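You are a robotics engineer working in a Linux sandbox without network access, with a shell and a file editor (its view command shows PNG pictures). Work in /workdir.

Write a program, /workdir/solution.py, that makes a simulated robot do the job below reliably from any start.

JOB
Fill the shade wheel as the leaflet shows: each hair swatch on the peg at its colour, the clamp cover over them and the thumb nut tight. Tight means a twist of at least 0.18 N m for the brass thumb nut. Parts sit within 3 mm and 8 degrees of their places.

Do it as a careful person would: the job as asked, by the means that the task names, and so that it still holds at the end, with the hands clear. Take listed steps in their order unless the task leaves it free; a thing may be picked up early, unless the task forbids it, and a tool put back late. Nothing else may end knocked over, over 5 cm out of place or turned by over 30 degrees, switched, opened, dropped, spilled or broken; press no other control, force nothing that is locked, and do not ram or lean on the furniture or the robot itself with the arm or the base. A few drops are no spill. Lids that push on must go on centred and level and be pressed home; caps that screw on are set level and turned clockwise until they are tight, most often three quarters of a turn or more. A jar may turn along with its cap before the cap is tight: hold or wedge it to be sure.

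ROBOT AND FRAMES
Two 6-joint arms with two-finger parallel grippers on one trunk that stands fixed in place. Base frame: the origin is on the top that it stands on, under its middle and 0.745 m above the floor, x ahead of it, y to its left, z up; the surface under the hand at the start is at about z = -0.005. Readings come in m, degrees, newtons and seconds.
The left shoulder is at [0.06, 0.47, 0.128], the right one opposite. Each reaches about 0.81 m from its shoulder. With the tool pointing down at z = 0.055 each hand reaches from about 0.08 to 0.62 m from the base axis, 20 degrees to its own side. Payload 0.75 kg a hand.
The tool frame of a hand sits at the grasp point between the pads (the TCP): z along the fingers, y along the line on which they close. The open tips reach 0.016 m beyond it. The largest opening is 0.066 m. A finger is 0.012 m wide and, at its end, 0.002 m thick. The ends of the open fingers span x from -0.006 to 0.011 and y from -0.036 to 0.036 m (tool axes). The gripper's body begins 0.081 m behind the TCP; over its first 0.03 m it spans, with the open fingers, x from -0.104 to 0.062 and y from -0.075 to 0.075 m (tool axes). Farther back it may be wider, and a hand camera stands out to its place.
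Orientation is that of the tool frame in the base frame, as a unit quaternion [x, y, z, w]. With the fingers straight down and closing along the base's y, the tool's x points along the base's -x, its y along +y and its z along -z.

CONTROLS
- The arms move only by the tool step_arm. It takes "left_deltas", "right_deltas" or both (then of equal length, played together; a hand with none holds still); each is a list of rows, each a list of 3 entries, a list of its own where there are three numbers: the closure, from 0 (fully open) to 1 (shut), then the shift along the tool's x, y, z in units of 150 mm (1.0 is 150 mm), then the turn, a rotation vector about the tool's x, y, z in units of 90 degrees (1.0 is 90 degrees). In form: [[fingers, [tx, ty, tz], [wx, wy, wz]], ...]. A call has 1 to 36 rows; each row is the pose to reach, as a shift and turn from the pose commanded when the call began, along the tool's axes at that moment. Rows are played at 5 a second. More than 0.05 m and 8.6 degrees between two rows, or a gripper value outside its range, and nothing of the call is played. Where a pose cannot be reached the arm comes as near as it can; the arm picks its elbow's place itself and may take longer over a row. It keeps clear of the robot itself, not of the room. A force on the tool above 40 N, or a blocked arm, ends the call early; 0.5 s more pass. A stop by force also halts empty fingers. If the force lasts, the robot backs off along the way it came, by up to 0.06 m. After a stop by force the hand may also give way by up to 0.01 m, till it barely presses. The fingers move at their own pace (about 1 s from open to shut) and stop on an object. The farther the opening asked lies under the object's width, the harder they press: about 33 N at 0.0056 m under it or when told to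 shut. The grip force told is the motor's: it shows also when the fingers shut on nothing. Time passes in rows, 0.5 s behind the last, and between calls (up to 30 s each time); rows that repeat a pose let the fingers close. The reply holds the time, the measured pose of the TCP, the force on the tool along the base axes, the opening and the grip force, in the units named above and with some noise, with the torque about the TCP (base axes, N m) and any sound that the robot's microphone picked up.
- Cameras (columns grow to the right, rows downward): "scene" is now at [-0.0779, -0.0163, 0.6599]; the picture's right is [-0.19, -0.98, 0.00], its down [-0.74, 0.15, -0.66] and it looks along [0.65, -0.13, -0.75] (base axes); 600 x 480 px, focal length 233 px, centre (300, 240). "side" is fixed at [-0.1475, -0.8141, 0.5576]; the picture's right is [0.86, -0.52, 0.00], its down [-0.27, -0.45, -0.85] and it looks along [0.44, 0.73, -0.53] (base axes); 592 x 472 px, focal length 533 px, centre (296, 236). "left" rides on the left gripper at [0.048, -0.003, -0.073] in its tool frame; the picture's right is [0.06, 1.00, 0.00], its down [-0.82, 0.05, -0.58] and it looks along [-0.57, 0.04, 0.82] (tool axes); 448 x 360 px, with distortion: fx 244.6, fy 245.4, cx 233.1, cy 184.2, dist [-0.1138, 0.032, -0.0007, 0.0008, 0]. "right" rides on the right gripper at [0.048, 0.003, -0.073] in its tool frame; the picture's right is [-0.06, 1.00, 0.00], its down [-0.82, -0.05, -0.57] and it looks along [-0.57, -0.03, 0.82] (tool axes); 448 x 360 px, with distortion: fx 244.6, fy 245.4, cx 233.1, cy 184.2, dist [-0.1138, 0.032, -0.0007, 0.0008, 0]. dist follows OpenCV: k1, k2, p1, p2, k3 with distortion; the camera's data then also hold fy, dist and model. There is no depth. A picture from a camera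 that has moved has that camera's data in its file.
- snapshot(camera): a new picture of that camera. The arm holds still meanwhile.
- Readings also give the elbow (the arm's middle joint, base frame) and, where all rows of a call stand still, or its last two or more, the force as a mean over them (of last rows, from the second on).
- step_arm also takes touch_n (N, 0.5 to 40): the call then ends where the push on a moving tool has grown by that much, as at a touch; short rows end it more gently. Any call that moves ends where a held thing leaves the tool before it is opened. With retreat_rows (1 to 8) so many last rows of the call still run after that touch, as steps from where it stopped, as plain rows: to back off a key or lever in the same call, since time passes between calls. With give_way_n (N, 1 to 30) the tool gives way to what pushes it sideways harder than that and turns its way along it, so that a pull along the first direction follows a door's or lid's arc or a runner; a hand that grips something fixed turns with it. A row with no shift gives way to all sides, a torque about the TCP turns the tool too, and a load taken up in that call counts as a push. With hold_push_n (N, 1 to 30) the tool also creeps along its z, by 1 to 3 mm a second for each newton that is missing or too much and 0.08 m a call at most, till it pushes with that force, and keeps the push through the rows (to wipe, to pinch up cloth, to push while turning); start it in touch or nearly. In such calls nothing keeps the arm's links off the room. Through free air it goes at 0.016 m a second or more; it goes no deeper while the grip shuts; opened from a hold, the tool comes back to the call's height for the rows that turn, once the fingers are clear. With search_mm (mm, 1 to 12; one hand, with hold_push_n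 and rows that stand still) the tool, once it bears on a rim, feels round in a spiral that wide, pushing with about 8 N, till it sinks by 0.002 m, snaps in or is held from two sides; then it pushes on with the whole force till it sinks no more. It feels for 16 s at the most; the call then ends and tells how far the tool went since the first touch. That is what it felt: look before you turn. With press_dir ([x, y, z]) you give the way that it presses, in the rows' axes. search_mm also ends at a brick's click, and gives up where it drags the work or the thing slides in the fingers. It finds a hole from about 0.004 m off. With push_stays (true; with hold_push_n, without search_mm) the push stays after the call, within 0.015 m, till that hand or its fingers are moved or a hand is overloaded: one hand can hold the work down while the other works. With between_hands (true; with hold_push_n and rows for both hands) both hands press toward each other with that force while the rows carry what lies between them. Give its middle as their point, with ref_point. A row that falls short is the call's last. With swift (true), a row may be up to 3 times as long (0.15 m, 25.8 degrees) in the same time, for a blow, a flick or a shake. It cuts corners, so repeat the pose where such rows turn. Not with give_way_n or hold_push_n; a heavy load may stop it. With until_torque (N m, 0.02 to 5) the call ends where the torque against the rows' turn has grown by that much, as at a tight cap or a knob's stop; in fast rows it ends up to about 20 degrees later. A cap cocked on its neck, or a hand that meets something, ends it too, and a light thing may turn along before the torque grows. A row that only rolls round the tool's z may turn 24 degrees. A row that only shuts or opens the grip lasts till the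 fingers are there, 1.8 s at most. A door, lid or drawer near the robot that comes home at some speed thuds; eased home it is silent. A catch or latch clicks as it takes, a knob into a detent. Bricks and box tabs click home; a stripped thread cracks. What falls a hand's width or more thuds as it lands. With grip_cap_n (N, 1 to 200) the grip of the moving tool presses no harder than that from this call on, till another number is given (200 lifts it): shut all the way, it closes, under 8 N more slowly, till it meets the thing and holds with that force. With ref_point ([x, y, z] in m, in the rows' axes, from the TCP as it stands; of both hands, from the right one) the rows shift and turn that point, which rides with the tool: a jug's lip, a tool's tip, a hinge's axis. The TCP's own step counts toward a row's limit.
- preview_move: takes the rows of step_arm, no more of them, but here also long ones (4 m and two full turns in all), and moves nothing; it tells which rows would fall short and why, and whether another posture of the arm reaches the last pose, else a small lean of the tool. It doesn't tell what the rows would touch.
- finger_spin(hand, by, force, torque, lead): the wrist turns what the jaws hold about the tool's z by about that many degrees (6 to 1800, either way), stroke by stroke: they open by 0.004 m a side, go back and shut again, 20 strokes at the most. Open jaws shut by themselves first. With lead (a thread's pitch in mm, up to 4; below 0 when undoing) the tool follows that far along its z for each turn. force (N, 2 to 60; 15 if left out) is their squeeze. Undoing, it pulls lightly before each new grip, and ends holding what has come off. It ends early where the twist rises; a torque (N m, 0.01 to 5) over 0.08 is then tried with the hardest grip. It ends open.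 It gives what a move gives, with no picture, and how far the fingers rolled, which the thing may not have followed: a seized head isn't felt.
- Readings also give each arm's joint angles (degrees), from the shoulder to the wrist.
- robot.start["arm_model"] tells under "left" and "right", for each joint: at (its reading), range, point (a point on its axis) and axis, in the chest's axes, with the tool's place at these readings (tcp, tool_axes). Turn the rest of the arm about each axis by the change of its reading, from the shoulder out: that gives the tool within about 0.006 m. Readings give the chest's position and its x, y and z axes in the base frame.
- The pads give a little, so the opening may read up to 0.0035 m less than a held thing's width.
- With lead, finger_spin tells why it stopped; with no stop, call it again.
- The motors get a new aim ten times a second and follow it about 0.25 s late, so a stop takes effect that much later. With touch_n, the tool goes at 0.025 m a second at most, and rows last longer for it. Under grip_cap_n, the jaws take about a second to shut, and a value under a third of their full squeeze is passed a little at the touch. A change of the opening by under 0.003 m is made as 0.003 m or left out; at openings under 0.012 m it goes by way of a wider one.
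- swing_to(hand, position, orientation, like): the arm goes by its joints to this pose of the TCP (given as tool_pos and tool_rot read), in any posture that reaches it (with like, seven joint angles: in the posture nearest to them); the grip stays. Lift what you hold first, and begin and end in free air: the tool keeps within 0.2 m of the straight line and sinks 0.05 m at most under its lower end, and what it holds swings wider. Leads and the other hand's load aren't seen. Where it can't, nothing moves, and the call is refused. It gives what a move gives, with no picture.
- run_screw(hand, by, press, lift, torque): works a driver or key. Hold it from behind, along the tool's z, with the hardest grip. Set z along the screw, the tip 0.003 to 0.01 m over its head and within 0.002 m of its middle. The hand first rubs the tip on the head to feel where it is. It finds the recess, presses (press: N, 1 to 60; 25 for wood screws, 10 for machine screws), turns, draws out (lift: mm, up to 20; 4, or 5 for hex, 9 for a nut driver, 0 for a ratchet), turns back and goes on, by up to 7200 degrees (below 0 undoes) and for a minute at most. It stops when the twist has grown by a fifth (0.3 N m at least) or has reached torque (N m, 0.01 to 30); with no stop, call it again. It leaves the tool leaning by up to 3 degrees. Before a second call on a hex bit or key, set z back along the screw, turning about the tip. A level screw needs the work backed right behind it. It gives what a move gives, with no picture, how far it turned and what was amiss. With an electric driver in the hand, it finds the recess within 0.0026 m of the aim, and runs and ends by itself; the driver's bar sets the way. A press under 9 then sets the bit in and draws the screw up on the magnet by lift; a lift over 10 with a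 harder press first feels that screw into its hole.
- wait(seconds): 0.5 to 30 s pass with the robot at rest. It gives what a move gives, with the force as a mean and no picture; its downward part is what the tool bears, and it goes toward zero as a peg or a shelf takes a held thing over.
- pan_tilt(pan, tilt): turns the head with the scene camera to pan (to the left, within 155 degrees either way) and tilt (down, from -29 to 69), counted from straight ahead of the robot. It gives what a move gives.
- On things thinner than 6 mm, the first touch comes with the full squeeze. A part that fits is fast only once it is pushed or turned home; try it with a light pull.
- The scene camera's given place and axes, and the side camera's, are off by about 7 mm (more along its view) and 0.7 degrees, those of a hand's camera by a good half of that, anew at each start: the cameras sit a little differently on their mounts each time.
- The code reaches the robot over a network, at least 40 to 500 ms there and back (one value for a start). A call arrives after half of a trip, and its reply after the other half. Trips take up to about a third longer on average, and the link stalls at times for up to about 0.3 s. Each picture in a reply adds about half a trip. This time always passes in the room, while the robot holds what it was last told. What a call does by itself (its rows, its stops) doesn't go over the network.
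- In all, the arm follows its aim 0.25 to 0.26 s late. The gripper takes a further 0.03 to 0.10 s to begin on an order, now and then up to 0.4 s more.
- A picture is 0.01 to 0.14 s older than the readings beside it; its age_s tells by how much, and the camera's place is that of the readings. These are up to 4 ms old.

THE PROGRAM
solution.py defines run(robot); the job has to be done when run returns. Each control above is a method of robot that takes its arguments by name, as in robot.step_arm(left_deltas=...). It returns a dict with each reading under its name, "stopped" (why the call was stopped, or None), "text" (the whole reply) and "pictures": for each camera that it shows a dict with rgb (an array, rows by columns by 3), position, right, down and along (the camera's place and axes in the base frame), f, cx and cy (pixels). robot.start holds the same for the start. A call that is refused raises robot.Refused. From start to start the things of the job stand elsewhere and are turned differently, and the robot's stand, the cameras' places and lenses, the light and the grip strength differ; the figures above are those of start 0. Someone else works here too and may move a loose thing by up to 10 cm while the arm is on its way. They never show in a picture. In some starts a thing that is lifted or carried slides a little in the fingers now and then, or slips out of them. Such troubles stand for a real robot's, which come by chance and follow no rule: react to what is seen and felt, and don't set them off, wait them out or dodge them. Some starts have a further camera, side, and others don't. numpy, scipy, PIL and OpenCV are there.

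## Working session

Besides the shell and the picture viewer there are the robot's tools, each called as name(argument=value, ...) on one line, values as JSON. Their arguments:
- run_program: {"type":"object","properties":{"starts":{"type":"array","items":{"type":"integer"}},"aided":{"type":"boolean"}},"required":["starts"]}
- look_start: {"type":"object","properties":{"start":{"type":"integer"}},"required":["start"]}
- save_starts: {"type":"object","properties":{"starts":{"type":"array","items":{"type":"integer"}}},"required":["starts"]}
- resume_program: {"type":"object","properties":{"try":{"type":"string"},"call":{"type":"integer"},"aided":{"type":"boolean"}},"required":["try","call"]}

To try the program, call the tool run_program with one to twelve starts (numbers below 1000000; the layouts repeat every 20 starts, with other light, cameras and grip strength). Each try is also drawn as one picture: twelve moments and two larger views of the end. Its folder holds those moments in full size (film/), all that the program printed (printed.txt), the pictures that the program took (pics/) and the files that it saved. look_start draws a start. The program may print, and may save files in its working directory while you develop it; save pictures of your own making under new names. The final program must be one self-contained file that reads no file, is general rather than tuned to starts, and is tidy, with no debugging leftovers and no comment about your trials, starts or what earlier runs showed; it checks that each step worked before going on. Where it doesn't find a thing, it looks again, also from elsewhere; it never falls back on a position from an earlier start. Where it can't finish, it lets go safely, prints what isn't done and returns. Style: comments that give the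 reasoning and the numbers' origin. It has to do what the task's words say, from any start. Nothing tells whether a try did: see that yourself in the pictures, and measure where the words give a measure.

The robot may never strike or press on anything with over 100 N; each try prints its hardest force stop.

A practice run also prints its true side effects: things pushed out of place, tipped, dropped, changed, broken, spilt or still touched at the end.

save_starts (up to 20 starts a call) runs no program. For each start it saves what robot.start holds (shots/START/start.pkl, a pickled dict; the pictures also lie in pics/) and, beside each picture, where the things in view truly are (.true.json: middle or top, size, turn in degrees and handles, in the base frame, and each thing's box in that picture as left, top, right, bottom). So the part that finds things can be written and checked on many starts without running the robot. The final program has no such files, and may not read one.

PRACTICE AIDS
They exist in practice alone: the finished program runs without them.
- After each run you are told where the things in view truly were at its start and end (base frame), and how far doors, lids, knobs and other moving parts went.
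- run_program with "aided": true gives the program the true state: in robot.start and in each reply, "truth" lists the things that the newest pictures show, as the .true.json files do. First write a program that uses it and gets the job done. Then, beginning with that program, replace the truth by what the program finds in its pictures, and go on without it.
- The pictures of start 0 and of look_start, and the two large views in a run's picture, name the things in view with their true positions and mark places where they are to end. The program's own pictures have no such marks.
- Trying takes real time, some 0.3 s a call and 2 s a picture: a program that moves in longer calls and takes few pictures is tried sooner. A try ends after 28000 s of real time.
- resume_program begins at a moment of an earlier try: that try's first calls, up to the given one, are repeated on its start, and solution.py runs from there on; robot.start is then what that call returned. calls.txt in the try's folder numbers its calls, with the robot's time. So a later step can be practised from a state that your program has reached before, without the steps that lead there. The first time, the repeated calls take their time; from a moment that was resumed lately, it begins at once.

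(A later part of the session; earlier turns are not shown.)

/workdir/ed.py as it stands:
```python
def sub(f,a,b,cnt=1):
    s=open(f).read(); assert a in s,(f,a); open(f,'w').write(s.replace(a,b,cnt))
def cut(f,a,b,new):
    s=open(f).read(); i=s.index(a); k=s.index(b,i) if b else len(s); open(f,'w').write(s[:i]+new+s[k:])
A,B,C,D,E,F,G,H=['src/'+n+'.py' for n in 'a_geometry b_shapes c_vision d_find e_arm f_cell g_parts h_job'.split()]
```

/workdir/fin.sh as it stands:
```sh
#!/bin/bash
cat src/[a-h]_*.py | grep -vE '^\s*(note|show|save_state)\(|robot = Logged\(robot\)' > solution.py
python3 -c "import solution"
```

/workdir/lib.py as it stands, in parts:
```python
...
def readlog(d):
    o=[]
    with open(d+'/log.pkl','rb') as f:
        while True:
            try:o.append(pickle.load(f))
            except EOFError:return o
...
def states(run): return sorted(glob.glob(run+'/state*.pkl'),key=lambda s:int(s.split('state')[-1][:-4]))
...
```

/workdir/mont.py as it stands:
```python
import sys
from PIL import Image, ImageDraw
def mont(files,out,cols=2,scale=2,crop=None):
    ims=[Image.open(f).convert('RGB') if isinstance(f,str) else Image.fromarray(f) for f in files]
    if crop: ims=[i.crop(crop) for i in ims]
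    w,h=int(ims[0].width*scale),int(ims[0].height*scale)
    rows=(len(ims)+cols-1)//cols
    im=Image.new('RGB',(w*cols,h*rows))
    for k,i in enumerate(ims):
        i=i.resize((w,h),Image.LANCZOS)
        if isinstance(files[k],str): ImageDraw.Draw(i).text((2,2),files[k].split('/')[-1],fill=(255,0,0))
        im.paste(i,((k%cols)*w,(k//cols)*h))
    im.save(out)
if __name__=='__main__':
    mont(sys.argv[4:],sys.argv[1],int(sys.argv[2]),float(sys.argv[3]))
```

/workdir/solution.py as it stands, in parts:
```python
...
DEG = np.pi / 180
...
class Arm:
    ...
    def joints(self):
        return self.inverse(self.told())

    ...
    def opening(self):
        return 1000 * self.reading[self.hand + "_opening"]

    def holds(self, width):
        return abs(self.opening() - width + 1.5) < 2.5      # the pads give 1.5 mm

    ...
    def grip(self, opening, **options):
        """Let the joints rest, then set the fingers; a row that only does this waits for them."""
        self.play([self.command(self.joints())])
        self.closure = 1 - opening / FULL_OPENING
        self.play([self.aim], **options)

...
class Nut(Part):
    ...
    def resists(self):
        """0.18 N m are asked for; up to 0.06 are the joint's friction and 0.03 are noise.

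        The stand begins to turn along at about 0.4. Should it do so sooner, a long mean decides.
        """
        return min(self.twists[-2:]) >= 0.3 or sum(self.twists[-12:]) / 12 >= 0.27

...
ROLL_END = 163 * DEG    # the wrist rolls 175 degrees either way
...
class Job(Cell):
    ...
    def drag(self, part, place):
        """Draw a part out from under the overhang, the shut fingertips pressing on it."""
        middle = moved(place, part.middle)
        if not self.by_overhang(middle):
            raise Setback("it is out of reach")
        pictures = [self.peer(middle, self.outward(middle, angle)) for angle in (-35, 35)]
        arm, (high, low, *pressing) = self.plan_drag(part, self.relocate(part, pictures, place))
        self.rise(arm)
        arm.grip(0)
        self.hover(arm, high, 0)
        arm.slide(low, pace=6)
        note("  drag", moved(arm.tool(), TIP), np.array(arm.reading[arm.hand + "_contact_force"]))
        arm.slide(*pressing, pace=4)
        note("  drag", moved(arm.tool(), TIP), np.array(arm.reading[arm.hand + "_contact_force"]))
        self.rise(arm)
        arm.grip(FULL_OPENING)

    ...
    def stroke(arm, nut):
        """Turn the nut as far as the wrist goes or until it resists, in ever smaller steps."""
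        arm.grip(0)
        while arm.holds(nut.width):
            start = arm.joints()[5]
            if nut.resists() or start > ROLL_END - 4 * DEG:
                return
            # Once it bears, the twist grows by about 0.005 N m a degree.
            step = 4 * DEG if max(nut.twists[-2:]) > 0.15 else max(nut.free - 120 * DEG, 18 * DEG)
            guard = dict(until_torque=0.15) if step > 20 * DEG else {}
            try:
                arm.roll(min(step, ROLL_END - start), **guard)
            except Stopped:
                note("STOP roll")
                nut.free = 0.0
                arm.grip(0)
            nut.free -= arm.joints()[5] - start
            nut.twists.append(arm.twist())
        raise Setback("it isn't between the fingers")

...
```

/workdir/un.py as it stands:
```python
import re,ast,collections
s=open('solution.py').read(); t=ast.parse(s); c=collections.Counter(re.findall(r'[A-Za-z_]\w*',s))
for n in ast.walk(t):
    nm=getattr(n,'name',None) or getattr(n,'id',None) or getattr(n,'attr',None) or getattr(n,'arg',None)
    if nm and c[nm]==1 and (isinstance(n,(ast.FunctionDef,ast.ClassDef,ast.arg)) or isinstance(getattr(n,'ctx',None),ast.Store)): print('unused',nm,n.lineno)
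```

```bash
cd /workdir && sed -n 275,345p src/h_job.py; ls runs | tail -15; cat nt.sh tw.py
```

```text
    def taking_costs(self, part, place):
        freed = shift(*self.way_out(part, place)) @ place
        return np.maximum(self.hold_costs(part, place), self.hold_costs(part, freed))

    def best_hold(self, part, costs):
        if not np.isfinite(costs).any():
            raise Setback("it or its seat is out of reach")
        which, grasp = np.unravel_index(costs.argmin(), costs.shape)
        note("  grasp", self.arms[which].hand, part.WAYS[grasp] if type(part) is Swatch else grasp)
        return self.arms[which], part.grasps[grasp]

    def plan(self, part, place, detour):
        """The arm and grasp for taking the part, and a place on the table if it has to be taken
        anew from there. `detour` is how much easier that must be to be worth it."""
        taking = self.taking_costs(part, place)
        putting = np.where(part.fit_for_seat, self.hold_costs(part, self.wheel @ part.seat), np.inf)
        note("plan", part.name, (taking + putting).min(), taking.min(), putting.min())
        if (taking + putting).min() <= taking.min() + putting.min() + detour:
            return *self.best_hold(part, taking + putting), None
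        holds = [self.best_hold(part, costs) for costs in (taking, putting)]
        return *holds[0], self.meeting_place(part, holds)

    def meeting_place(self, part, holds):
        """A pose on the bare table that suits both of the given arms and grasps."""
        for arm in self.arms:
            self.park(arm)
        points = spot_bare_table(self.overview(), self.table, 65)   # half a swatch and 18 mm
        points = points[norm(points[:, :2] - self.wheel[:2, 3], axis=1) > 180]
        places = np.reshape([shift(*point) @ turn("z", yaw) @ shift(-part.middle[0])
                             for point in points for yaw in part.search_yaws[::6]], (-1, 4, 4))
        # Near the trunk and in the middle, the arms are as they were when calibrated.
        costs = norm(places[:, :2, 3] - (200, 0), axis=1) / 200
        for arm, grasp in holds:
            costs += self.grasp_costs(arm, part, places, grasp).min(1)
        if not np.isfinite(costs).any():
            raise Setback("there is no room to hand it over")
        note("meeting", vector_of(places[costs.argmin()]) / U, costs.min(), len(points))
        return places[costs.argmin()]

    def plan_drag(self, part, place):
        """The arm and the path that get the part farthest out, with room for the fingers."""
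        spots = moved(place, part.flats)
        x, y, _ = (spots - self.wheel[:3, 3]).T
        paths = np.concatenate([shift(*spot) @ turn("z", outward) @ DRAGS
                                for spot, outward in zip(spots, np.arctan2(y, x))])
        gain = np.tile(DRAGS[:, 3, 0, 3] - DRAGS[:, 2, 0, 3], len(spots))
        gap = self.finger_gap(paths[:, 1], 0)
        drawbacks = np.where(gap < 2, np.inf, 12 / np.maximum(gap, 2) + 50 / gain)
        costs = drawbacks + [self.cost(arm, paths, 5).max(1) for arm in self.arms]
        if np.isinf(costs).all():
            raise Setback("it lies too far under the wheel")
        which, path = np.unravel_index(costs.argmin(), costs.shape)
        note("DRAG", which, moved(inv(place) @ paths[path, 1], TIP), paths[path, 1, :3, 2], paths[path, 1, :3, 0], gap[path], gain[path], costs.min())
        return self.arms[which], paths[path]

    def best_turn(self, arm, part, place, grasp):
        way = norm(arm.inverse(place @ part.turns @ grasp) - arm.inverse(arm.tool()), axis=1)
        return part.turns[np.argmin(self.grasp_costs(arm, part, place, grasp) + 0.2 * way)]

    # Handling.

    def hover(self, arm, goal, height):
        """Come down to that height over a pose, the last 30 mm or more in a straight line."""
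        self.travel(arm, arm.raised(shift(z=height + 30) @ goal, self.table + TRAVEL_HEIGHT))
        arm.slide(arm.raised(goal, goal[2, 3] + height))

    @staticmethod
    def approach(arm, point, target, tolerance, tries):
        """Bring a point of the tool over a target and down to it; gives what is still missing.

049_start210011
050_start160006
050_start200010
051_start220012
051_start230013
051_start240014
051_start250015
051_start260016
051_start270017
051_start280018
051_start290019
051_start300006
051_start310010
051_start320003
051_start330009
awk -v a=$2 -v b=$3 '{n=substr($1,2)+0; if(n>=a&&n<=b)print substr($0,1,170)}' runs/$1/notes.txt
from lib import *
import sys
for run in sys.argv[1:]:
    L=readlog(run);n0=int(states(run)[-1].split('state')[-1][:-4]);fw=[];bk=[];prev=None
    for n,k,r in L[n0:]:
        if n!='step_arm' or isinstance(r,str): continue
        h='left' if 'left_deltas' in k else 'right';row=k[h+'_deltas'][-1]
        T=np.array(r[h+'_ft_torque']);z=Rotation.from_quat(r[h+'_tool_rot']).as_matrix()[:,2]
        if abs(row[2][2])>0.03 and norm(row[1])<1e-6 and norm(row[2][:2])<1e-6:
            (fw if row[0]==1 else bk).append((T[2],-T@z,row[2][2]*90,norm(T[:2]),r[h+'_joint angles'][6],norm(r[h+'_contact_force'][:2])))
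    fw=np.array(fw);bk=np.array(bk)
    print(run[-7:],'back',bk[:,:2].mean(0),bk[:,:2].std(0),'running',fw[:9,:2].mean(0),fw[:9,:2].std(0),'lat',fw[-1,[3,5]])
    print('   axis',fw[-13:,1],'\n   step',abs(np.diff(fw[-14:,4])).round().astype(int))
```

```bash
cd /workdir && cat > /tmp/t.py <<'E'
from lib import *
import sys
for run in sys.argv[1:]:
    L=readlog(run);n0=int(states(run)[-1].split('state')[-1][:-4])
    out=[]
    for i,(n,k,r) in enumerate(L[n0:]):
        if n!='step_arm' or isinstance(r,str): continue
        h='left' if 'left_deltas' in k else 'right';row=k[h+'_deltas'][-1]
        T=np.array(r[h+'_ft_torque']);z=Rotation.from_quat(r[h+'_tool_rot']).as_matrix()[:,2]
        if abs(row[2][2])>0.03 and norm(row[1])<1e-6 and norm(row[2][:2])<1e-6:
            if row[0]==1: out.append("%d:%.1f/%.2f"%(round(row[2][2]*90),1000*r[h+'_opening'],-T@z))
            else: out.append("|")
    print(run[-7:],' '.join(out[-75:]))
E
python3 - runs/051_start240014 runs/051_start220012 runs/051_start230013 runs/051_start250015 runs/051_start260016 runs/051_start270017 runs/051_start280018 runs/051_start290019 runs/051_start300006 runs/051_start310010 runs/051_start320003 runs/051_start330009 < /tmp/t.py
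```

```text
t240014 | -35:31.1/0.07 | -35:31.3/0.04 | -34:31.1/0.07 | -34:30.4/0.07 | -35:30.4/0.05 | -34:30.6/0.06 | 91:31.1/0.05 18:31.1/0.03 18:31.1/0.07 18:31.0/0.04 18:31.0/0.05 18:31.0/0.05 18:31.0/0.10 18:31.0/0.19 4:31.0/0.20 4:31.1/0.23 4:31.1/0.35 4:31.3/0.27 4:31.3/0.20 4:31.2/0.18 4:30.5/0.12 4:30.5/0.18 4:30.5/0.26 4:30.5/0.35 4:30.6/0.24 4:30.5/0.08 4:29.8/0.15 4:29.2/0.04 4:29.0/0.17 4:28.8/0.24 4:20.0/0.19 | 4:31.3/0.20 4:30.9/0.02 4:30.5/0.09 18:30.6/0.34 4:30.8/0.30 4:31.0/0.22 4:30.6/0.13 4:30.2/0.10 18:27.2/0.01 | 18:31.6/0.19 4:31.1/0.22 4:30.9/0.10 4:30.6/0.26 4:30.5/0.38 4:30.5/0.45
t220012 | -34:30.9/0.09 | -34:31.1/0.05 | -34:30.9/0.03 | -35:30.3/0.06 | -35:30.3/0.05 | -34:30.3/0.08 | 89:30.8/0.07 18:30.8/0.03 18:30.8/0.04 18:30.8/0.08 18:30.8/0.06 18:30.8/0.05 18:30.8/0.10 18:30.8/0.19 4:30.8/0.18 4:30.8/0.23 4:30.8/0.27 4:30.8/0.32 4:30.8/0.34
t230013 | -34:31.1/0.07 | -34:30.6/0.04 | -35:30.2/0.07 | -34:30.4/0.06 | -34:30.9/0.07 | -34:31.1/0.05 | 90:31.1/0.02 18:31.1/0.10 18:31.1/0.10 18:31.1/0.08 18:31.1/0.11 18:31.1/0.02 18:31.1/0.07 18:31.1/0.19 4:31.1/0.23 4:31.1/0.23 4:31.1/0.26 4:31.1/0.28 4:31.1/0.27 4:31.1/0.33 4:31.1/0.33
t250015 | -35:31.1/0.09 | -34:31.0/0.03 | -34:30.4/0.08 | -34:30.4/0.08 | -35:31.0/0.05 | -34:31.1/0.05 | 93:31.1/0.03 18:31.1/0.08 18:31.1/0.06 18:31.1/0.03 18:31.1/0.09 18:31.1/0.10 18:31.1/0.02 18:31.1/0.18 4:31.1/0.25 4:31.1/0.26 4:31.1/0.25 4:31.1/0.28 4:31.0/0.27 4:30.4/0.10 4:30.4/0.21 4:30.4/0.32 4:30.4/0.32
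t260016 | -35:31.0/0.07 | -34:31.0/0.07 | -35:30.3/0.09 | -35:30.3/0.08 | -34:30.4/0.06 | -35:30.7/0.04 | 92:31.0/0.04 18:31.0/0.07 18:31.0/0.08 18:31.0/0.07 18:31.0/0.04 18:31.0/0.07 18:31.0/0.11 18:31.0/0.17 4:31.0/0.15 4:31.0/0.25 4:31.0/0.21 4:31.0/0.26 4:31.2/0.24 4:31.2/0.21 4:31.0/0.15 4:30.4/0.00 4:30.3/0.29 4:30.3/0.26 4:30.3/0.38 4:30.3/0.37
t270017 | -34:30.3/0.03 | -35:30.4/-0.01 | -35:30.9/0.09 | -35:31.2/0.06 | -34:31.2/0.04 | -34:30.3/0.09 | 91:30.4/0.05 18:30.4/0.06 18:30.3/0.04 18:30.3/0.04 18:30.3/0.03 18:30.3/0.01 18:30.3/0.00 18:30.3/0.03 18:30.3/-0.00 18:30.3/0.04 18:30.3/0.16 4:30.3/0.11 4:30.3/0.18 4:30.3/0.21 4:30.3/0.19 4:30.3/0.25 4:30.3/0.24 4:30.3/0.24 4:30.3/0.33 4:30.3/0.34
t280018 | -35:30.7/0.07 | -34:30.2/0.08 | -35:30.2/0.03 | -34:30.8/0.06 | -34:30.9/0.06 | -34:31.1/0.03 | 91:30.4/0.09 18:30.4/0.08 18:30.4/0.08 18:30.4/0.04 18:30.2/0.05 18:30.2/0.05 18:30.2/0.07 18:30.2/0.16 4:30.2/0.20 4:30.2/0.15 4:30.2/0.18 4:30.2/0.22 4:30.2/0.35 4:30.2/0.27 4:30.2/0.36 4:30.2/0.32
t290019 | -35:30.6/0.04 | -34:30.9/0.01 | -34:30.9/0.09 | -34:30.9/0.01 | -35:30.3/0.03 | -35:30.3/0.05 | 92:30.6/0.08 18:30.6/0.11 18:30.6/0.08 18:30.6/0.06 18:30.6/0.10 18:30.6/0.03 18:30.6/0.02 18:30.6/0.07 18:30.6/0.18 4:30.6/0.22 4:30.6/0.20 4:30.6/0.22 4:30.6/0.24 4:30.6/0.26 4:30.6/0.27 4:30.6/0.30 4:30.6/0.33
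t300006 | -35:31.2/0.05 | -35:30.4/-0.00 | -34:30.4/0.07 | -34:30.4/0.02 | -34:30.8/0.06 | -34:31.2/0.07 | 90:31.2/0.07 18:31.2/0.04 18:31.2/0.07 18:31.2/0.04 18:31.2/0.05 18:31.2/0.02 18:31.2/0.05 18:31.2/0.15 4:31.2/0.21 4:31.2/0.22 4:31.2/0.19 4:31.2/0.24 4:31.2/0.24 4:31.2/0.27 4:31.2/0.29 4:31.2/0.25 4:30.4/0.11 4:30.4/0.22 4:30.4/0.30 4:30.4/0.32 4:30.4/0.36
t310010 | -35:31.1/-0.01 | -35:31.1/0.03 | -34:30.3/0.05 | -34:30.3/-0.02 | -34:30.3/0.02 | -34:31.1/0.02 | 90:31.4/0.05 18:31.4/0.03 18:31.1/0.02 18:31.4/0.05 18:31.4/0.07 18:31.4/0.09 18:31.4/0.03 18:31.4/0.11 18:31.4/0.21 4:31.1/0.16 4:30.7/0.06 4:30.3/0.21 4:30.3/0.28 4:30.3/0.27 4:30.3/0.32 4:30.3/0.34
t320003 | -34:30.3/0.06 | -35:30.3/0.08 | -34:30.9/0.08 | -34:31.2/0.07 | -34:30.9/0.01 | -35:30.3/0.11 | 91:30.3/0.05 18:30.3/0.06 18:30.3/0.04 18:30.3/0.02 18:30.3/0.02 18:30.3/0.12 18:30.3/0.10 18:30.3/0.20 4:30.3/0.24 4:30.3/0.30 4:30.3/0.28 4:30.3/0.33 4:30.3/0.33
t330009 | -34:31.1/0.05 | -35:31.1/0.04 | -35:31.1/-0.01 | -34:30.3/0.08 | -35:30.3/0.03 | -35:31.1/0.01 | 92:31.1/0.05 18:31.1/0.03 18:31.1/0.02 18:31.1/0.05 18:31.1/0.04 18:31.1/0.04 18:31.1/0.02 18:31.1/0.08 18:31.1/0.19 4:31.1/0.18 4:31.1/0.20 4:31.1/0.25 4:31.1/0.27 4:31.1/0.30 4:31.1/0.33
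```

```bash
cd /workdir && cat > /tmp/t2.py <<'E'
from lib import *
import sys,glob,os
seen={}
for run in sorted(glob.glob('runs/0[2-5]*')):
    try:
        L=readlog(run)
    except Exception as e: continue
    st=int(run.split('start')[1])
    F=[];small=0;mino=99
    for n,k,r in L:
        if n!='step_arm' or isinstance(r,str): continue
        h='left' if 'left_deltas' in k else 'right';row=k[h+'_deltas'][-1]
        if row[0]==1 and abs(row[2][2])>0.03 and norm(row[1])<1e-6 and norm(row[2][:2])<1e-6 and r[h+'_opening']>0.015:
            F.append(r[h+'_finger_force']); small+= abs(row[2][2]*90-4)<0.5; mino=min(mino,1000*r[h+'_opening'])
    if len(F)>8: seen[st]=(np.median(F),small,mino,run[5:8])
for st,v in sorted(seen.items(),key=lambda kv:kv[1][0]): print(st,"%.1f"%v[0],v[1],"%.1f"%v[2],v[3],end=' | ')
E
python3 - < /tmp/t2.py
```

```text
38 20.8 2 30.4 026 | 160006 20.9 7 30.5 050 | 40 21.0 6 30.4 026 | 240014 21.0 29 20.0 051 | 33 21.9 5 30.5 027 | 310010 22.9 7 30.3 051 | 13060 24.1 6 30.4 047 | 300006 24.9 13 30.4 051 | 24 25.9 3 30.2 020 | 37 25.9 6 30.4 026 | 270017 26.0 9 30.3 051 | 330009 26.9 6 30.3 051 | 36 27.0 8 30.2 020 | 260016 28.0 12 30.3 051 | 48 28.9 2 30.3 026 | 250015 28.9 9 30.4 051 | 230013 29.0 7 30.2 051 | 290019 29.0 8 30.3 051 | 44 29.1 7 30.4 034 | 46 30.1 3 30.1 034 | 17064 30.9 5 30.2 042 | 200010 30.9 2 30.0 050 | 280018 30.9 8 30.2 051 | 14061 31.0 6 30.2 048 | 31 31.9 5 30.0 020 | 28 32.0 5 30.2 024 | 41 32.0 2 30.3 034 | 15062 32.1 6 30.2 048 | 34 32.9 11 30.1 024 | 39 32.9 4 30.1 026 | 42 32.9 1 30.2 034 | 320003 32.9 5 30.3 051 | 27 33.0 1 30.4 020 | 26 33.0 3 30.0 024 | 35 33.0 3 30.2 026 | 43 33.0 6 30.2 034 | 45 33.0 10 30.3 034 | 32 33.0 4 30.2 024 | 16063 33.0 4 30.3 048 | 30 33.1 4 30.0 021 | 3050 33.2 6 30.2 042 | 220012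 33.2 5 30.3 051 | 
```

```bash
cd /workdir && rm -rf src_bak6 && cp -r src src_bak6 && cat > /tmp/e.py <<'E'
from ed import *
sub(H,'''        arm.grip(0)
        while arm.holds(nut.width):
            start = arm.joints()[5]
            if nut.resists() or start > ROLL_END - 4 * DEG:
                return
''','''        arm.grip(0)
        # Its knurls make up to 1.1 mm. If the fingers close farther, it is rolling out of them.
        narrowest = arm.opening() - 1.25
        while arm.holds(nut.width):
            start = arm.joints()[5]
            if nut.resists() or start > ROLL_END - 4 * DEG or arm.opening() < narrowest:
                return
''')
sub(H,"max(nut.twists[-2:]) > 0.15","max(nut.twists[-5:]) > 0.15")
E
python3 - < /tmp/e.py && ./fin.sh && awk 'length>100' solution.py; python3 un.py; wc -l solution.py; sed -n 1,440p solution.py
```

```text
unused _grasp 1052
1830 solution.py
"""Fill the shade wheel: twelve swatches on their pegs, the clamp cover, the thumb nut.

The arms are soft and their readings are centimetres off, while a hole forgives less than 2 mm.
So everything rests on the hand cameras:

1. Each arm calibrates its joint offsets and its camera mount on the wheel's printed stripes.
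2. A part is located by fitting its outline to the edges in the pictures: where it lies, in the
   fingers and on the wheel.
3. It is lowered in small corrected steps, let go, and looked at again; if it isn't seated it is
   taken up anew. A part that one arm can't both take and place is handed over on the table, and
   one that has got under the wheel is drawn out first.
4. The nut is turned until the wrist feels it resist and the camera sees it down on the cover.

Lengths are in mm and angles in radians; a pose is a 4 x 4 matrix.
"""
import itertools
from contextlib import suppress

import cv2
import numpy as np
from numpy.linalg import inv, norm
from scipy.optimize import least_squares, linear_sum_assignment
from scipy.spatial.transform import Rotation
from scipy.special import ndtr


# ---------------------------------------------------------------------------------- geometry

DEG = np.pi / 180
X, Y, Z = np.eye(3)


def pose(vector):
    """The pose for a shift followed by a rotation vector (six numbers)."""
    matrix = np.eye(4)
    matrix[:3, :3] = cv2.Rodrigues(np.array(vector[3:], float))[0]
    matrix[:3, 3] = vector[:3]
    return matrix


def vector_of(matrix):
    return np.r_[matrix[:3, 3], Rotation.from_matrix(matrix[:3, :3]).as_rotvec()]


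def shift(x=0.0, y=0.0, z=0.0):
    matrix = np.eye(4)
    matrix[:3, 3] = x, y, z
    return matrix


def turn(axis, angle):
    """The turn about axis "x", "y" or "z"; a stack of turns for an array of angles."""
    i, j = {"x": (1, 2), "y": (2, 0), "z": (0, 1)}[axis]
    matrix = np.zeros(np.shape(angle) + (4, 4)) + np.eye(4)
    matrix[..., i, i] = matrix[..., j, j] = np.cos(angle)
    matrix[..., j, i] = np.sin(angle)
    matrix[..., i, j] = -np.sin(angle)
    return matrix


def moved(matrix, points):
    return np.asarray(points, float) @ matrix[:3, :3].T + matrix[:3, 3]


def carried(matrices, points):
    """A list of points, moved by each of a stack of poses."""
    return points @ np.swapaxes(matrices[..., :3, :3], -1, -2) + matrices[..., None, :3, 3]


def unit(vectors):
    return vectors / (norm(vectors, axis=-1, keepdims=True) + 1e-12)


def heading(matrix):
    return np.arctan2(matrix[..., 1, 0], matrix[..., 0, 0])


def levelled(matrix):
    return shift(*matrix[:3, 3]) @ turn("z", heading(matrix))


def spread(along, up, tilt, yaw):
    """How far a pose may be off, in mm and degrees."""
    return np.array([along, along, up, tilt * DEG, tilt * DEG, yaw * DEG])


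def spread_in_fingers(slide, tip):
    """The same for a held part: the fingers fix it sideways, but it may slide and tip in them."""
    return np.array([slide, 0.7, slide, DEG, tip * DEG, DEG])


# ------------------------------------------------------------------------------ the things' shapes
# Sizes were triangulated from close pictures of the hand cameras.

class Shape:
    """What a camera sees of a thing: short edge elements, and convex solids that hide others.

    An element has a point, a tangent (anticlockwise round the thing, seen from above) and:
    wall    how far above (+) or below (-) it the other edge of an upright face runs
    radius  how far a rounded side stands out from the point
    ink     the width of a dark line printed along it
    level   the top of the solid it belongs to; only higher solids can hide it
    play    how far from there it may truly lie
    """
    TRAITS = dict(wall=0.0, radius=0.0, ink=0.0, level=0.0, play=0.1)

    def __init__(self):
        self.elements = np.zeros((0, 6 + len(self.TRAITS)))
        self.solids = []

    def add(self, points, tangents, **traits):
        values = [np.broadcast_to(traits.get(name, usual), len(points))
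                  for name, usual in self.TRAITS.items()]
        tangents = np.broadcast_to(unit(tangents), np.shape(points))
        self.elements = np.vstack([self.elements, np.column_stack([points, tangents, *values])])

    def line(self, start, end, count, **traits):
        self.add(np.linspace(start, end, count), np.subtract(end, start), **traits)

    def ring(self, size, height, count, **traits):
        points = circle(size, height, count)
        self.add(points, np.cross(Z, points), **traits)

    def prism(self, corners, foot, top):
        self.solids.append(np.array([[x, y, z] for x, y, *_ in corners for z in (foot, top)]))

    def include(self, other, place, play=0.0):
        elements = other.elements.copy()
        elements[:, :3] = moved(place, elements[:, :3])
        elements[:, 3:6] = elements[:, 3:6] @ place[:3, :3].T
        elements[:, -2:] += place[2, 3], play
        self.elements = np.vstack([self.elements, elements])
        self.solids += [moved(place, solid) for solid in other.solids]


def circle(radius, height, count):
    angles = (np.arange(count) + 0.5) * 2 * np.pi / count
    return np.c_[radius * np.cos(angles), radius * np.sin(angles), np.full(count, height)]


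DISC_HEIGHT = 43.0      # of the wheel's face above the table
STUD_HEIGHT = 35.0      # above the wheel's face, like the pegs'
PEG_HEIGHT = 7.0
PEG_CIRCLE = 36.0
HAIR_CIRCLE = 124.0     # where the seated swatches end
COVER_SEAT = 8.0        # on the swatches' tabs
NUT_START = 30.0        # where the loose nut rests on the thread
NUT_SEAT = 24.0         # on the cover's boss, screwed down
PITCH = 1.0             # of the M6 stud
SLOTS = turn("z", -30 * DEG * np.arange(12))    # clockwise from red, in the leaflet's order
# The colours of the stripes and of the hair, as the cameras show them in neutral light.
COLOURS = dict(red=(205, 50, 55), orange=(240, 130, 50), yellow=(240, 205, 60),
               green=(75, 165, 80), teal=(50, 175, 180), blue=(70, 100, 205),
               purple=(135, 70, 175), pink=(240, 140, 185), white=(245, 242, 232),
               grey=(160, 160, 163), brown=(105, 62, 45), black=(45, 45, 45))
WOOD = (230, 195, 150)


def wheel_shape():
    """The empty wheel: origin in the middle of its face, x along the red stripe.

    Each sector has a stripe with a printed outline, and a guide block beside it.
    """
    sector, block, wheel = Shape(), Shape(), Shape()
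    for side in (1, -1):
        sector.line((60, 5.4 * side, 0), (85, 5.4 * side, 0), 4, ink=0.5)
        sector.line((48, 7.7 * side, 4.7), (53, 7.7 * side, 4.7), 2, level=4.7, play=0.3)
        wheel.add(np.outer([8, 12, 16, 24, 28, 32], Z), side * Z,
                  radius=2.5, level=STUD_HEIGHT, play=0.2)
    for end in (48.3, 88.5):
        sector.line((end, -2.7, 0), (end, 2.7, 0), 3, ink=0.5)
    block.line((46, 2, 4.7), (46, -2, 4.7), 2, wall=-4.7, level=4.7, play=0.2)
    block.line((56, -4, 4.7), (56, 4, 4.7), 3, wall=-4.7, level=4.7, play=0.2)
    block.prism([(46, -5), (46, 5), (56, -7.5), (56, 7.5)], 0, 4.7)
    sector.include(block, turn("z", 15 * DEG))
    for slot in SLOTS:
        wheel.include(sector, slot)
    wheel.ring(91, -1, 60, wall=-5, radius=1, play=0.5)
    wheel.prism(circle(3, 0, 6), 0, STUD_HEIGHT)
    return wheel


def tab_shape(half, top):
    """A swatch's white tab, so wide to either side and so high."""
    tab = Shape()
    for height, wall in ((top, -top), (0, top)):
        tab.line((-3, -half, height), (30, -half, height), 9, wall=wall, level=8)
        tab.line((30, half, height), (-3, half, height), 9, wall=wall, level=8)
        tab.line((-6.8, 3, height), (-6.8, -3, height), 4, wall=wall, level=8)
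    tab.line((33, -3, top), (33, 3, top), 4, level=8, play=0.3)
    return tab


# The lock of hair is flat with rounded sides. Its outline, drawn in by their radius:
HAIR = np.array([(36, 1.5, 0), (47, 3.7, 0), (58, 5.35, 0), (69, 5.9, 0), (78, 5.5, 0), (85, 3, 0)])
HAIR_TRAITS = dict(radius=3.8, level=8, play=0.7)


def add_hair(swatch, left_side):
    for chain in (left_side * (1, -1, 1), left_side[::-1]):
        for a, b in zip(chain, chain[1:]):
            swatch.line(0.75 * a + 0.25 * b, 0.25 * a + 0.75 * b, 2, **HAIR_TRAITS)


def swatch_shape():
    """A swatch: origin at the foot of its hole, x along the hair."""
    swatch = tab_shape(5.85, 8)
    swatch.ring(2.3, 6.9, 12, level=8)
    add_hair(swatch, HAIR + 4.3 * Z)
    swatch.line((84.2, -2, 4.3), (84.2, 2, 4.3), 3, **HAIR_TRAITS)
    swatch.prism([(-7, -6), (-7, 6), (33, -6), (33, 6)], 0, 8)
    swatch.prism([(33, -4.5), (33, 4.5), (69, -10), (69, 10), (87, -5), (87, 5)], 1, 7)
    return swatch


def edgewise_shape():
    """A swatch that stands on its long edge; the hair, being wider, tips it up by 3 degrees."""
    swatch, standing = tab_shape(3.9, 11.7), Shape()
    add_hair(swatch, HAIR[:, (0, 2, 1)] + 5.85 * Z)
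    standing.include(swatch, turn("y", -3 * DEG))
    return standing


def cover_shape():
    """The clamp cover, a disc with a boss: origin at the foot of its hole."""
    cover = Shape()
    cover.ring(41.6, 1.5, 64, radius=1.5, level=4, play=0.2)
    cover.ring(16, 15, 10, wall=-12, level=16, play=0.2)
    cover.ring(3.1, 15, 6, level=16)
    cover.prism(circle(43, 0, 24), 0, 4)
    cover.prism(circle(15, 0, 12), 4, 16)
    return cover


def seated_cover_shape():
    """On the wheel, the cover's dark rim stands out only where it crosses the white tabs."""
    cover, points = Shape(), circle(41.4, 1.5, 120)
    points = points[np.isin(np.arange(120) % 10, (0, 1, 8, 9))]
    cover.add(points, np.cross(Z, points), radius=1.5, play=0.2)
    return cover


def nut_shape():
    """The thumb nut: origin at the foot of its hole."""
    nut = Shape()
    nut.ring(14.7, 16, 24, level=16, play=5)    # knurled: good for finding it, not for measuring
    nut.ring(3.15, 16, 16, level=16)
    nut.prism(circle(16, 0, 12), 0, 16)
    return nut


# A finger's outline as its camera sees it, in the tool frame with the gripper shut: from the
# knuckle to the tip, along the tip's edge, and back up the inner side.
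FINGER = np.array([(30.4, 20.0, -47.9), (17.1, 20.5, -25.9), (8.9, 1.2, 16.1), (8.9, -0.25, 16.1),
                   (-0.9, -0.3, 15.9), (-27.4, 7.2, -56.2)])


def finger_outlines(opening):
    return [(FINGER + opening / 2 * Y) * (1, side, 1) for side in (1, -1)]


def fingers_shape(opening):
    fingers = Shape()
    for corners in finger_outlines(opening):
        for first, begin, end, count in ((1, 0.3, 0.93, 8), (3, 0.25, 0.8, 4), (4, 0.08, 0.7, 10)):
            side = corners[first + 1] - corners[first]
            fingers.line(corners[first] + begin * side, corners[first] + end * side, count)
    return fingers


# ------------------------------------------------------------------------------------ seeing

class Picture:
    """One picture with its lens. `camera` is the camera's pose; `hidden` marks covered pixels."""

    def __init__(self, data):
        self.rgb = data["rgb"].astype(np.float32)
        self.camera = shift(*1000 * np.asarray(data["position"]))
        axes = np.transpose([data["right"], data["down"], data["along"]])
        self.camera[:3, :3] = Rotation.from_matrix(axes).as_matrix()
        self.focal = np.array([data["f"], data.get("fy", data["f"])])
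        self.centre = np.array([data["cx"], data["cy"]]) - 0.5      # counted from pixel middles
        self.lens = np.asarray(data.get("dist", np.zeros(5)))
        self.hidden = np.zeros(self.rgb.shape[:2], np.uint8)
        self.joints = self.tint = None      # given by the arm that carries the camera

    def project(self, points):
        """Pixels of points given in the camera's frame."""
        depth = np.maximum(points[..., 2], 1.0)
        x, y = points[..., 0] / depth, points[..., 1] / depth
        k1, k2, p1, p2, _ = self.lens
        r2 = np.minimum(x * x + y * y, 3.0)     # the polynomial holds only near the picture
        gain = 1 + r2 * (k1 + r2 * k2) + 2 * np.clip(p1 * y + p2 * x, -0.1, 0.1)
        return np.stack([x * gain + p2 * r2, y * gain + p1 * r2], -1) * self.focal + self.centre

    def pixels(self, points):
        """Pixels of points given in the base frame."""
        return self.project(moved(inv(self.camera), points))

    def shows(self, pixels):
        inside = np.all((pixels > 3) & (pixels < np.array(self.hidden.shape[::-1]) - 4), axis=-1)
        return inside & (sample(self.hidden, pixels) == 0)

    def hide(self, polygon):
        """Mark a polygon, and the 4 px beside it that an edge search would run into."""
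        polygon = np.clip(polygon, -5000, 5000).round().astype(np.int32)
        cv2.fillPoly(self.hidden, [polygon], 255)
        cv2.polylines(self.hidden, [polygon], True, 255, 8)

    def hull(self, points):
        return cv2.convexHull(np.clip(self.project(points), -5000, 5000).round().astype(np.int32))


def sample(image, pixels):
    """The image's values at an array of pixels, interpolated."""
    flat = pixels.reshape(-1, 2).astype(np.float32)
    rows = np.pad(flat, ((0, 512 - len(flat) % 512), (0, 0))).reshape(-1, 512, 2)
    values = cv2.remap(image, rows, None, cv2.INTER_LINEAR, borderMode=cv2.BORDER_REPLICATE)
    values = values.reshape((-1,) + image.shape[2:])[:len(flat)]
    return values.reshape(pixels.shape[:-1] + image.shape[2:])


def visible_edges(picture, shape, view):
    """The elements that show when the shape has the pose `view` in the camera's frame.

    Gives their pixels, their normals in the picture, how many pixels each moves along its normal
    for a change of the pose, and their ink and play in pixels.
    """
    points, tangents = shape.elements[:, :3], shape.elements[:, 3:6]
    wall, radius, ink, level, play = shape.elements[:, 6:].T
    outward = unit(np.cross(points - inv(view)[:3, 3], tangents))
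    points = points + radius[:, None] * outward
    pixels, ahead, aside = picture.project(
        moved(view, [points, points + 0.1 * tangents, points + 0.1 * outward]))
    normals = unit((ahead - pixels)[:, ::-1] * (-1, 1))
    scale = np.sum((aside - pixels) * normals, 1) / 0.1
    tops = np.zeros(picture.hidden.shape, np.float32)
    for solid in sorted(shape.solids, key=lambda corners: corners[:, 2].max()):
        cv2.fillConvexPoly(tops, picture.hull(moved(view, solid)), float(solid[:, 2].max()))
    covered = sample(cv2.dilate(tops, np.ones((5, 5))), pixels) > level + 2
    # A wall's foot shows only from its own side, and two edges under 3 px apart blur into one.
    other = scale * wall * outward[:, 2]
    distinct = np.where(wall > 0, other < -3, (other < 0.7) | (other > 3))
    keep = picture.shows(pixels) & distinct & ~covered
    slopes = scale[:, None] * np.c_[outward, np.cross(points, outward)]
    ink = ink * scale * norm(outward[:, :2], axis=1)
    return pixels[keep], normals[keep], slopes[keep], ink[keep], (play * scale)[keep]


def edge_profiles(picture, pixels, normals, ink, reach):
    """How much the picture looks like an edge (0 to 1) at each half pixel along the normals."""
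    steps = np.arange(-2 * reach - 6, 2 * reach + 7) / 2
    track = pixels[:, None] + normals[:, None] * steps[:, None]
    along = (normals[:, ::-1] * (-1, 1))[:, None]
    colours = sample(picture.rgb, np.array([track - along, track, track + along])).mean(0)
    # Model of a 6 px window: two flat colours, blurred by 0.75 px, with ink (grey 45) between.
    windows = np.lib.stride_tricks.sliding_window_view(colours - 45.0, 13, axis=1)
    x = np.arange(-6, 7) / 2
    sides = np.stack([ndtr((sign * x - ink[:, None] / 2) / 0.75) for sign in (1, -1)], 2)
    flat = np.sum(windows.sum(3) ** 2, 2) / 13
    explained = np.sum((windows @ np.linalg.qr(sides)[0][:, None]) ** 2, (2, 3)) - flat
    # The added 1500 halves the score of a step of 12 grey levels, which is about the wood's grain.
    return np.maximum(explained, 0) / (np.sum(windows ** 2, (2, 3)) - flat + 1500)


class Fit:
    """The pose near `guess` at which a shape's edges lie on those of the pictures.

    `spread` is how far the guess may be off, along and about its own axes. Given the camera's
    `mount`, the pose is in the tool's frame. `support` is the share of the visible elements that
    found an edge, `count` their number, and `information` the inverse covariance of the pose.
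    """

    def __init__(self, shape, pictures, guess, spread, mount=None):
        self.shape, self.pose, self.spread = shape, guess, np.asarray(spread, float)
        self.views = [(picture, inv(picture.camera if mount is None else mount))
                      for picture in pictures]
        self.support, self.count, self.information = 0.0, 0, np.zeros((6, 6))
        slopes = self.measure(1)[0]
        if len(slopes) < 12:
            return
        reach = 2.5 * np.percentile(norm(slopes * self.spread, axis=1), 90)
        self.search(int(np.clip(reach, 4, 40)))
        for reach in (4, 2, 2):
            self.refine(guess, reach)

    def measure(self, reach):
        found = []
        for picture, to_camera in self.views:
            pixels, normals, slopes, ink, play = visible_edges(
                picture, self.shape, to_camera @ self.pose)
            found.append((slopes, edge_profiles(picture, pixels, normals, ink, reach), play))
        return [np.concatenate(column) for column in zip(*found)]

    def search(self, reach):
        """Try random poses, ever closer round the best, on ever sharper profiles."""
        slopes, profiles, _ = self.measure(reach)
        random, best = np.random.default_rng(0), np.zeros((1, 6))
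        for width in (1.0, 0.5, 0.3, 0.15, 0.08):
            tries = best[random.integers(len(best), size=1000)]
            tries = np.vstack([best, tries + width * random.normal(size=(1000, 6))])
            slack = 1 + 2 * int(width * reach / 4 + 1)
            blurred = cv2.blur(cv2.dilate(profiles ** 3, np.ones((1, slack))), (slack, 1))
            columns = np.rint(2 * (tries * self.spread) @ slopes.T).astype(int) + 2 * reach
            scores = blurred[np.arange(len(slopes)), np.clip(columns, 0, 4 * reach)].mean(1)
            best = tries[np.argsort(0.004 * np.sum(tries ** 2, 1) - scores)[:12]]
        self.pose = self.pose @ pose(best[0] * self.spread)

    def refine(self, guess, reach):
        """Least squares on the nearest edges, with little weight for those that don't agree."""
        slopes, profiles, play = self.measure(reach)
        steps = np.arange(-2 * reach, 2 * reach + 1) / 2
        column = np.argmax((profiles * (1 - 0.3 * (steps / reach) ** 2))[:, 1:-1], 1) + 1
        before, peak, after = (profiles[np.arange(len(column)), column + i] for i in (-1, 0, 1))
        between = 0.5 * (before - after) / np.minimum(before - 2 * peak + after, -1e-9)
        offsets = steps[column] + np.clip(between, -1, 1) / 2
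        real = (peak > 0.35) & (abs(between) < 1.5)
        noise = np.hypot(0.4, play)     # px; generous, as neighbouring elements err together
        prior, drift = np.diag(self.spread ** -2), vector_of(inv(guess) @ self.pose)
        step = np.zeros(6)
        for _ in range(8):
            misses = (offsets - slopes @ step) / noise
            weights = real / noise ** 2 / (1 + (misses / (0.7 * reach)) ** 2) ** 2
            self.information = (slopes.T * weights) @ slopes
            step = np.linalg.solve(self.information + prior,
                                   (slopes.T * weights) @ offsets - prior @ drift)
        self.pose = self.pose @ pose(step)
        self.count = int(np.sum(real & (abs(misses) < 1.6)))
        self.support = self.count / max(len(real), 12)


# ----------------------------------------------------------------------------------- finding

def plan_view(picture, height, cell):
    """The picture redrawn as a map of the table at that height: colours, validity, positions."""
    x, y = np.mgrid[20:620:cell, -700:700:cell]     # all that the arms can reach
    points = np.stack([x, y, np.full(x.shape, height)], -1)
    pixels = picture.pixels(points)
    seen = picture.shows(pixels) & (unit(points - picture.camera[:3, 3])[..., 2] < -0.5)
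    left, top, width, length = cv2.boundingRect(seen.astype(np.uint8))
```

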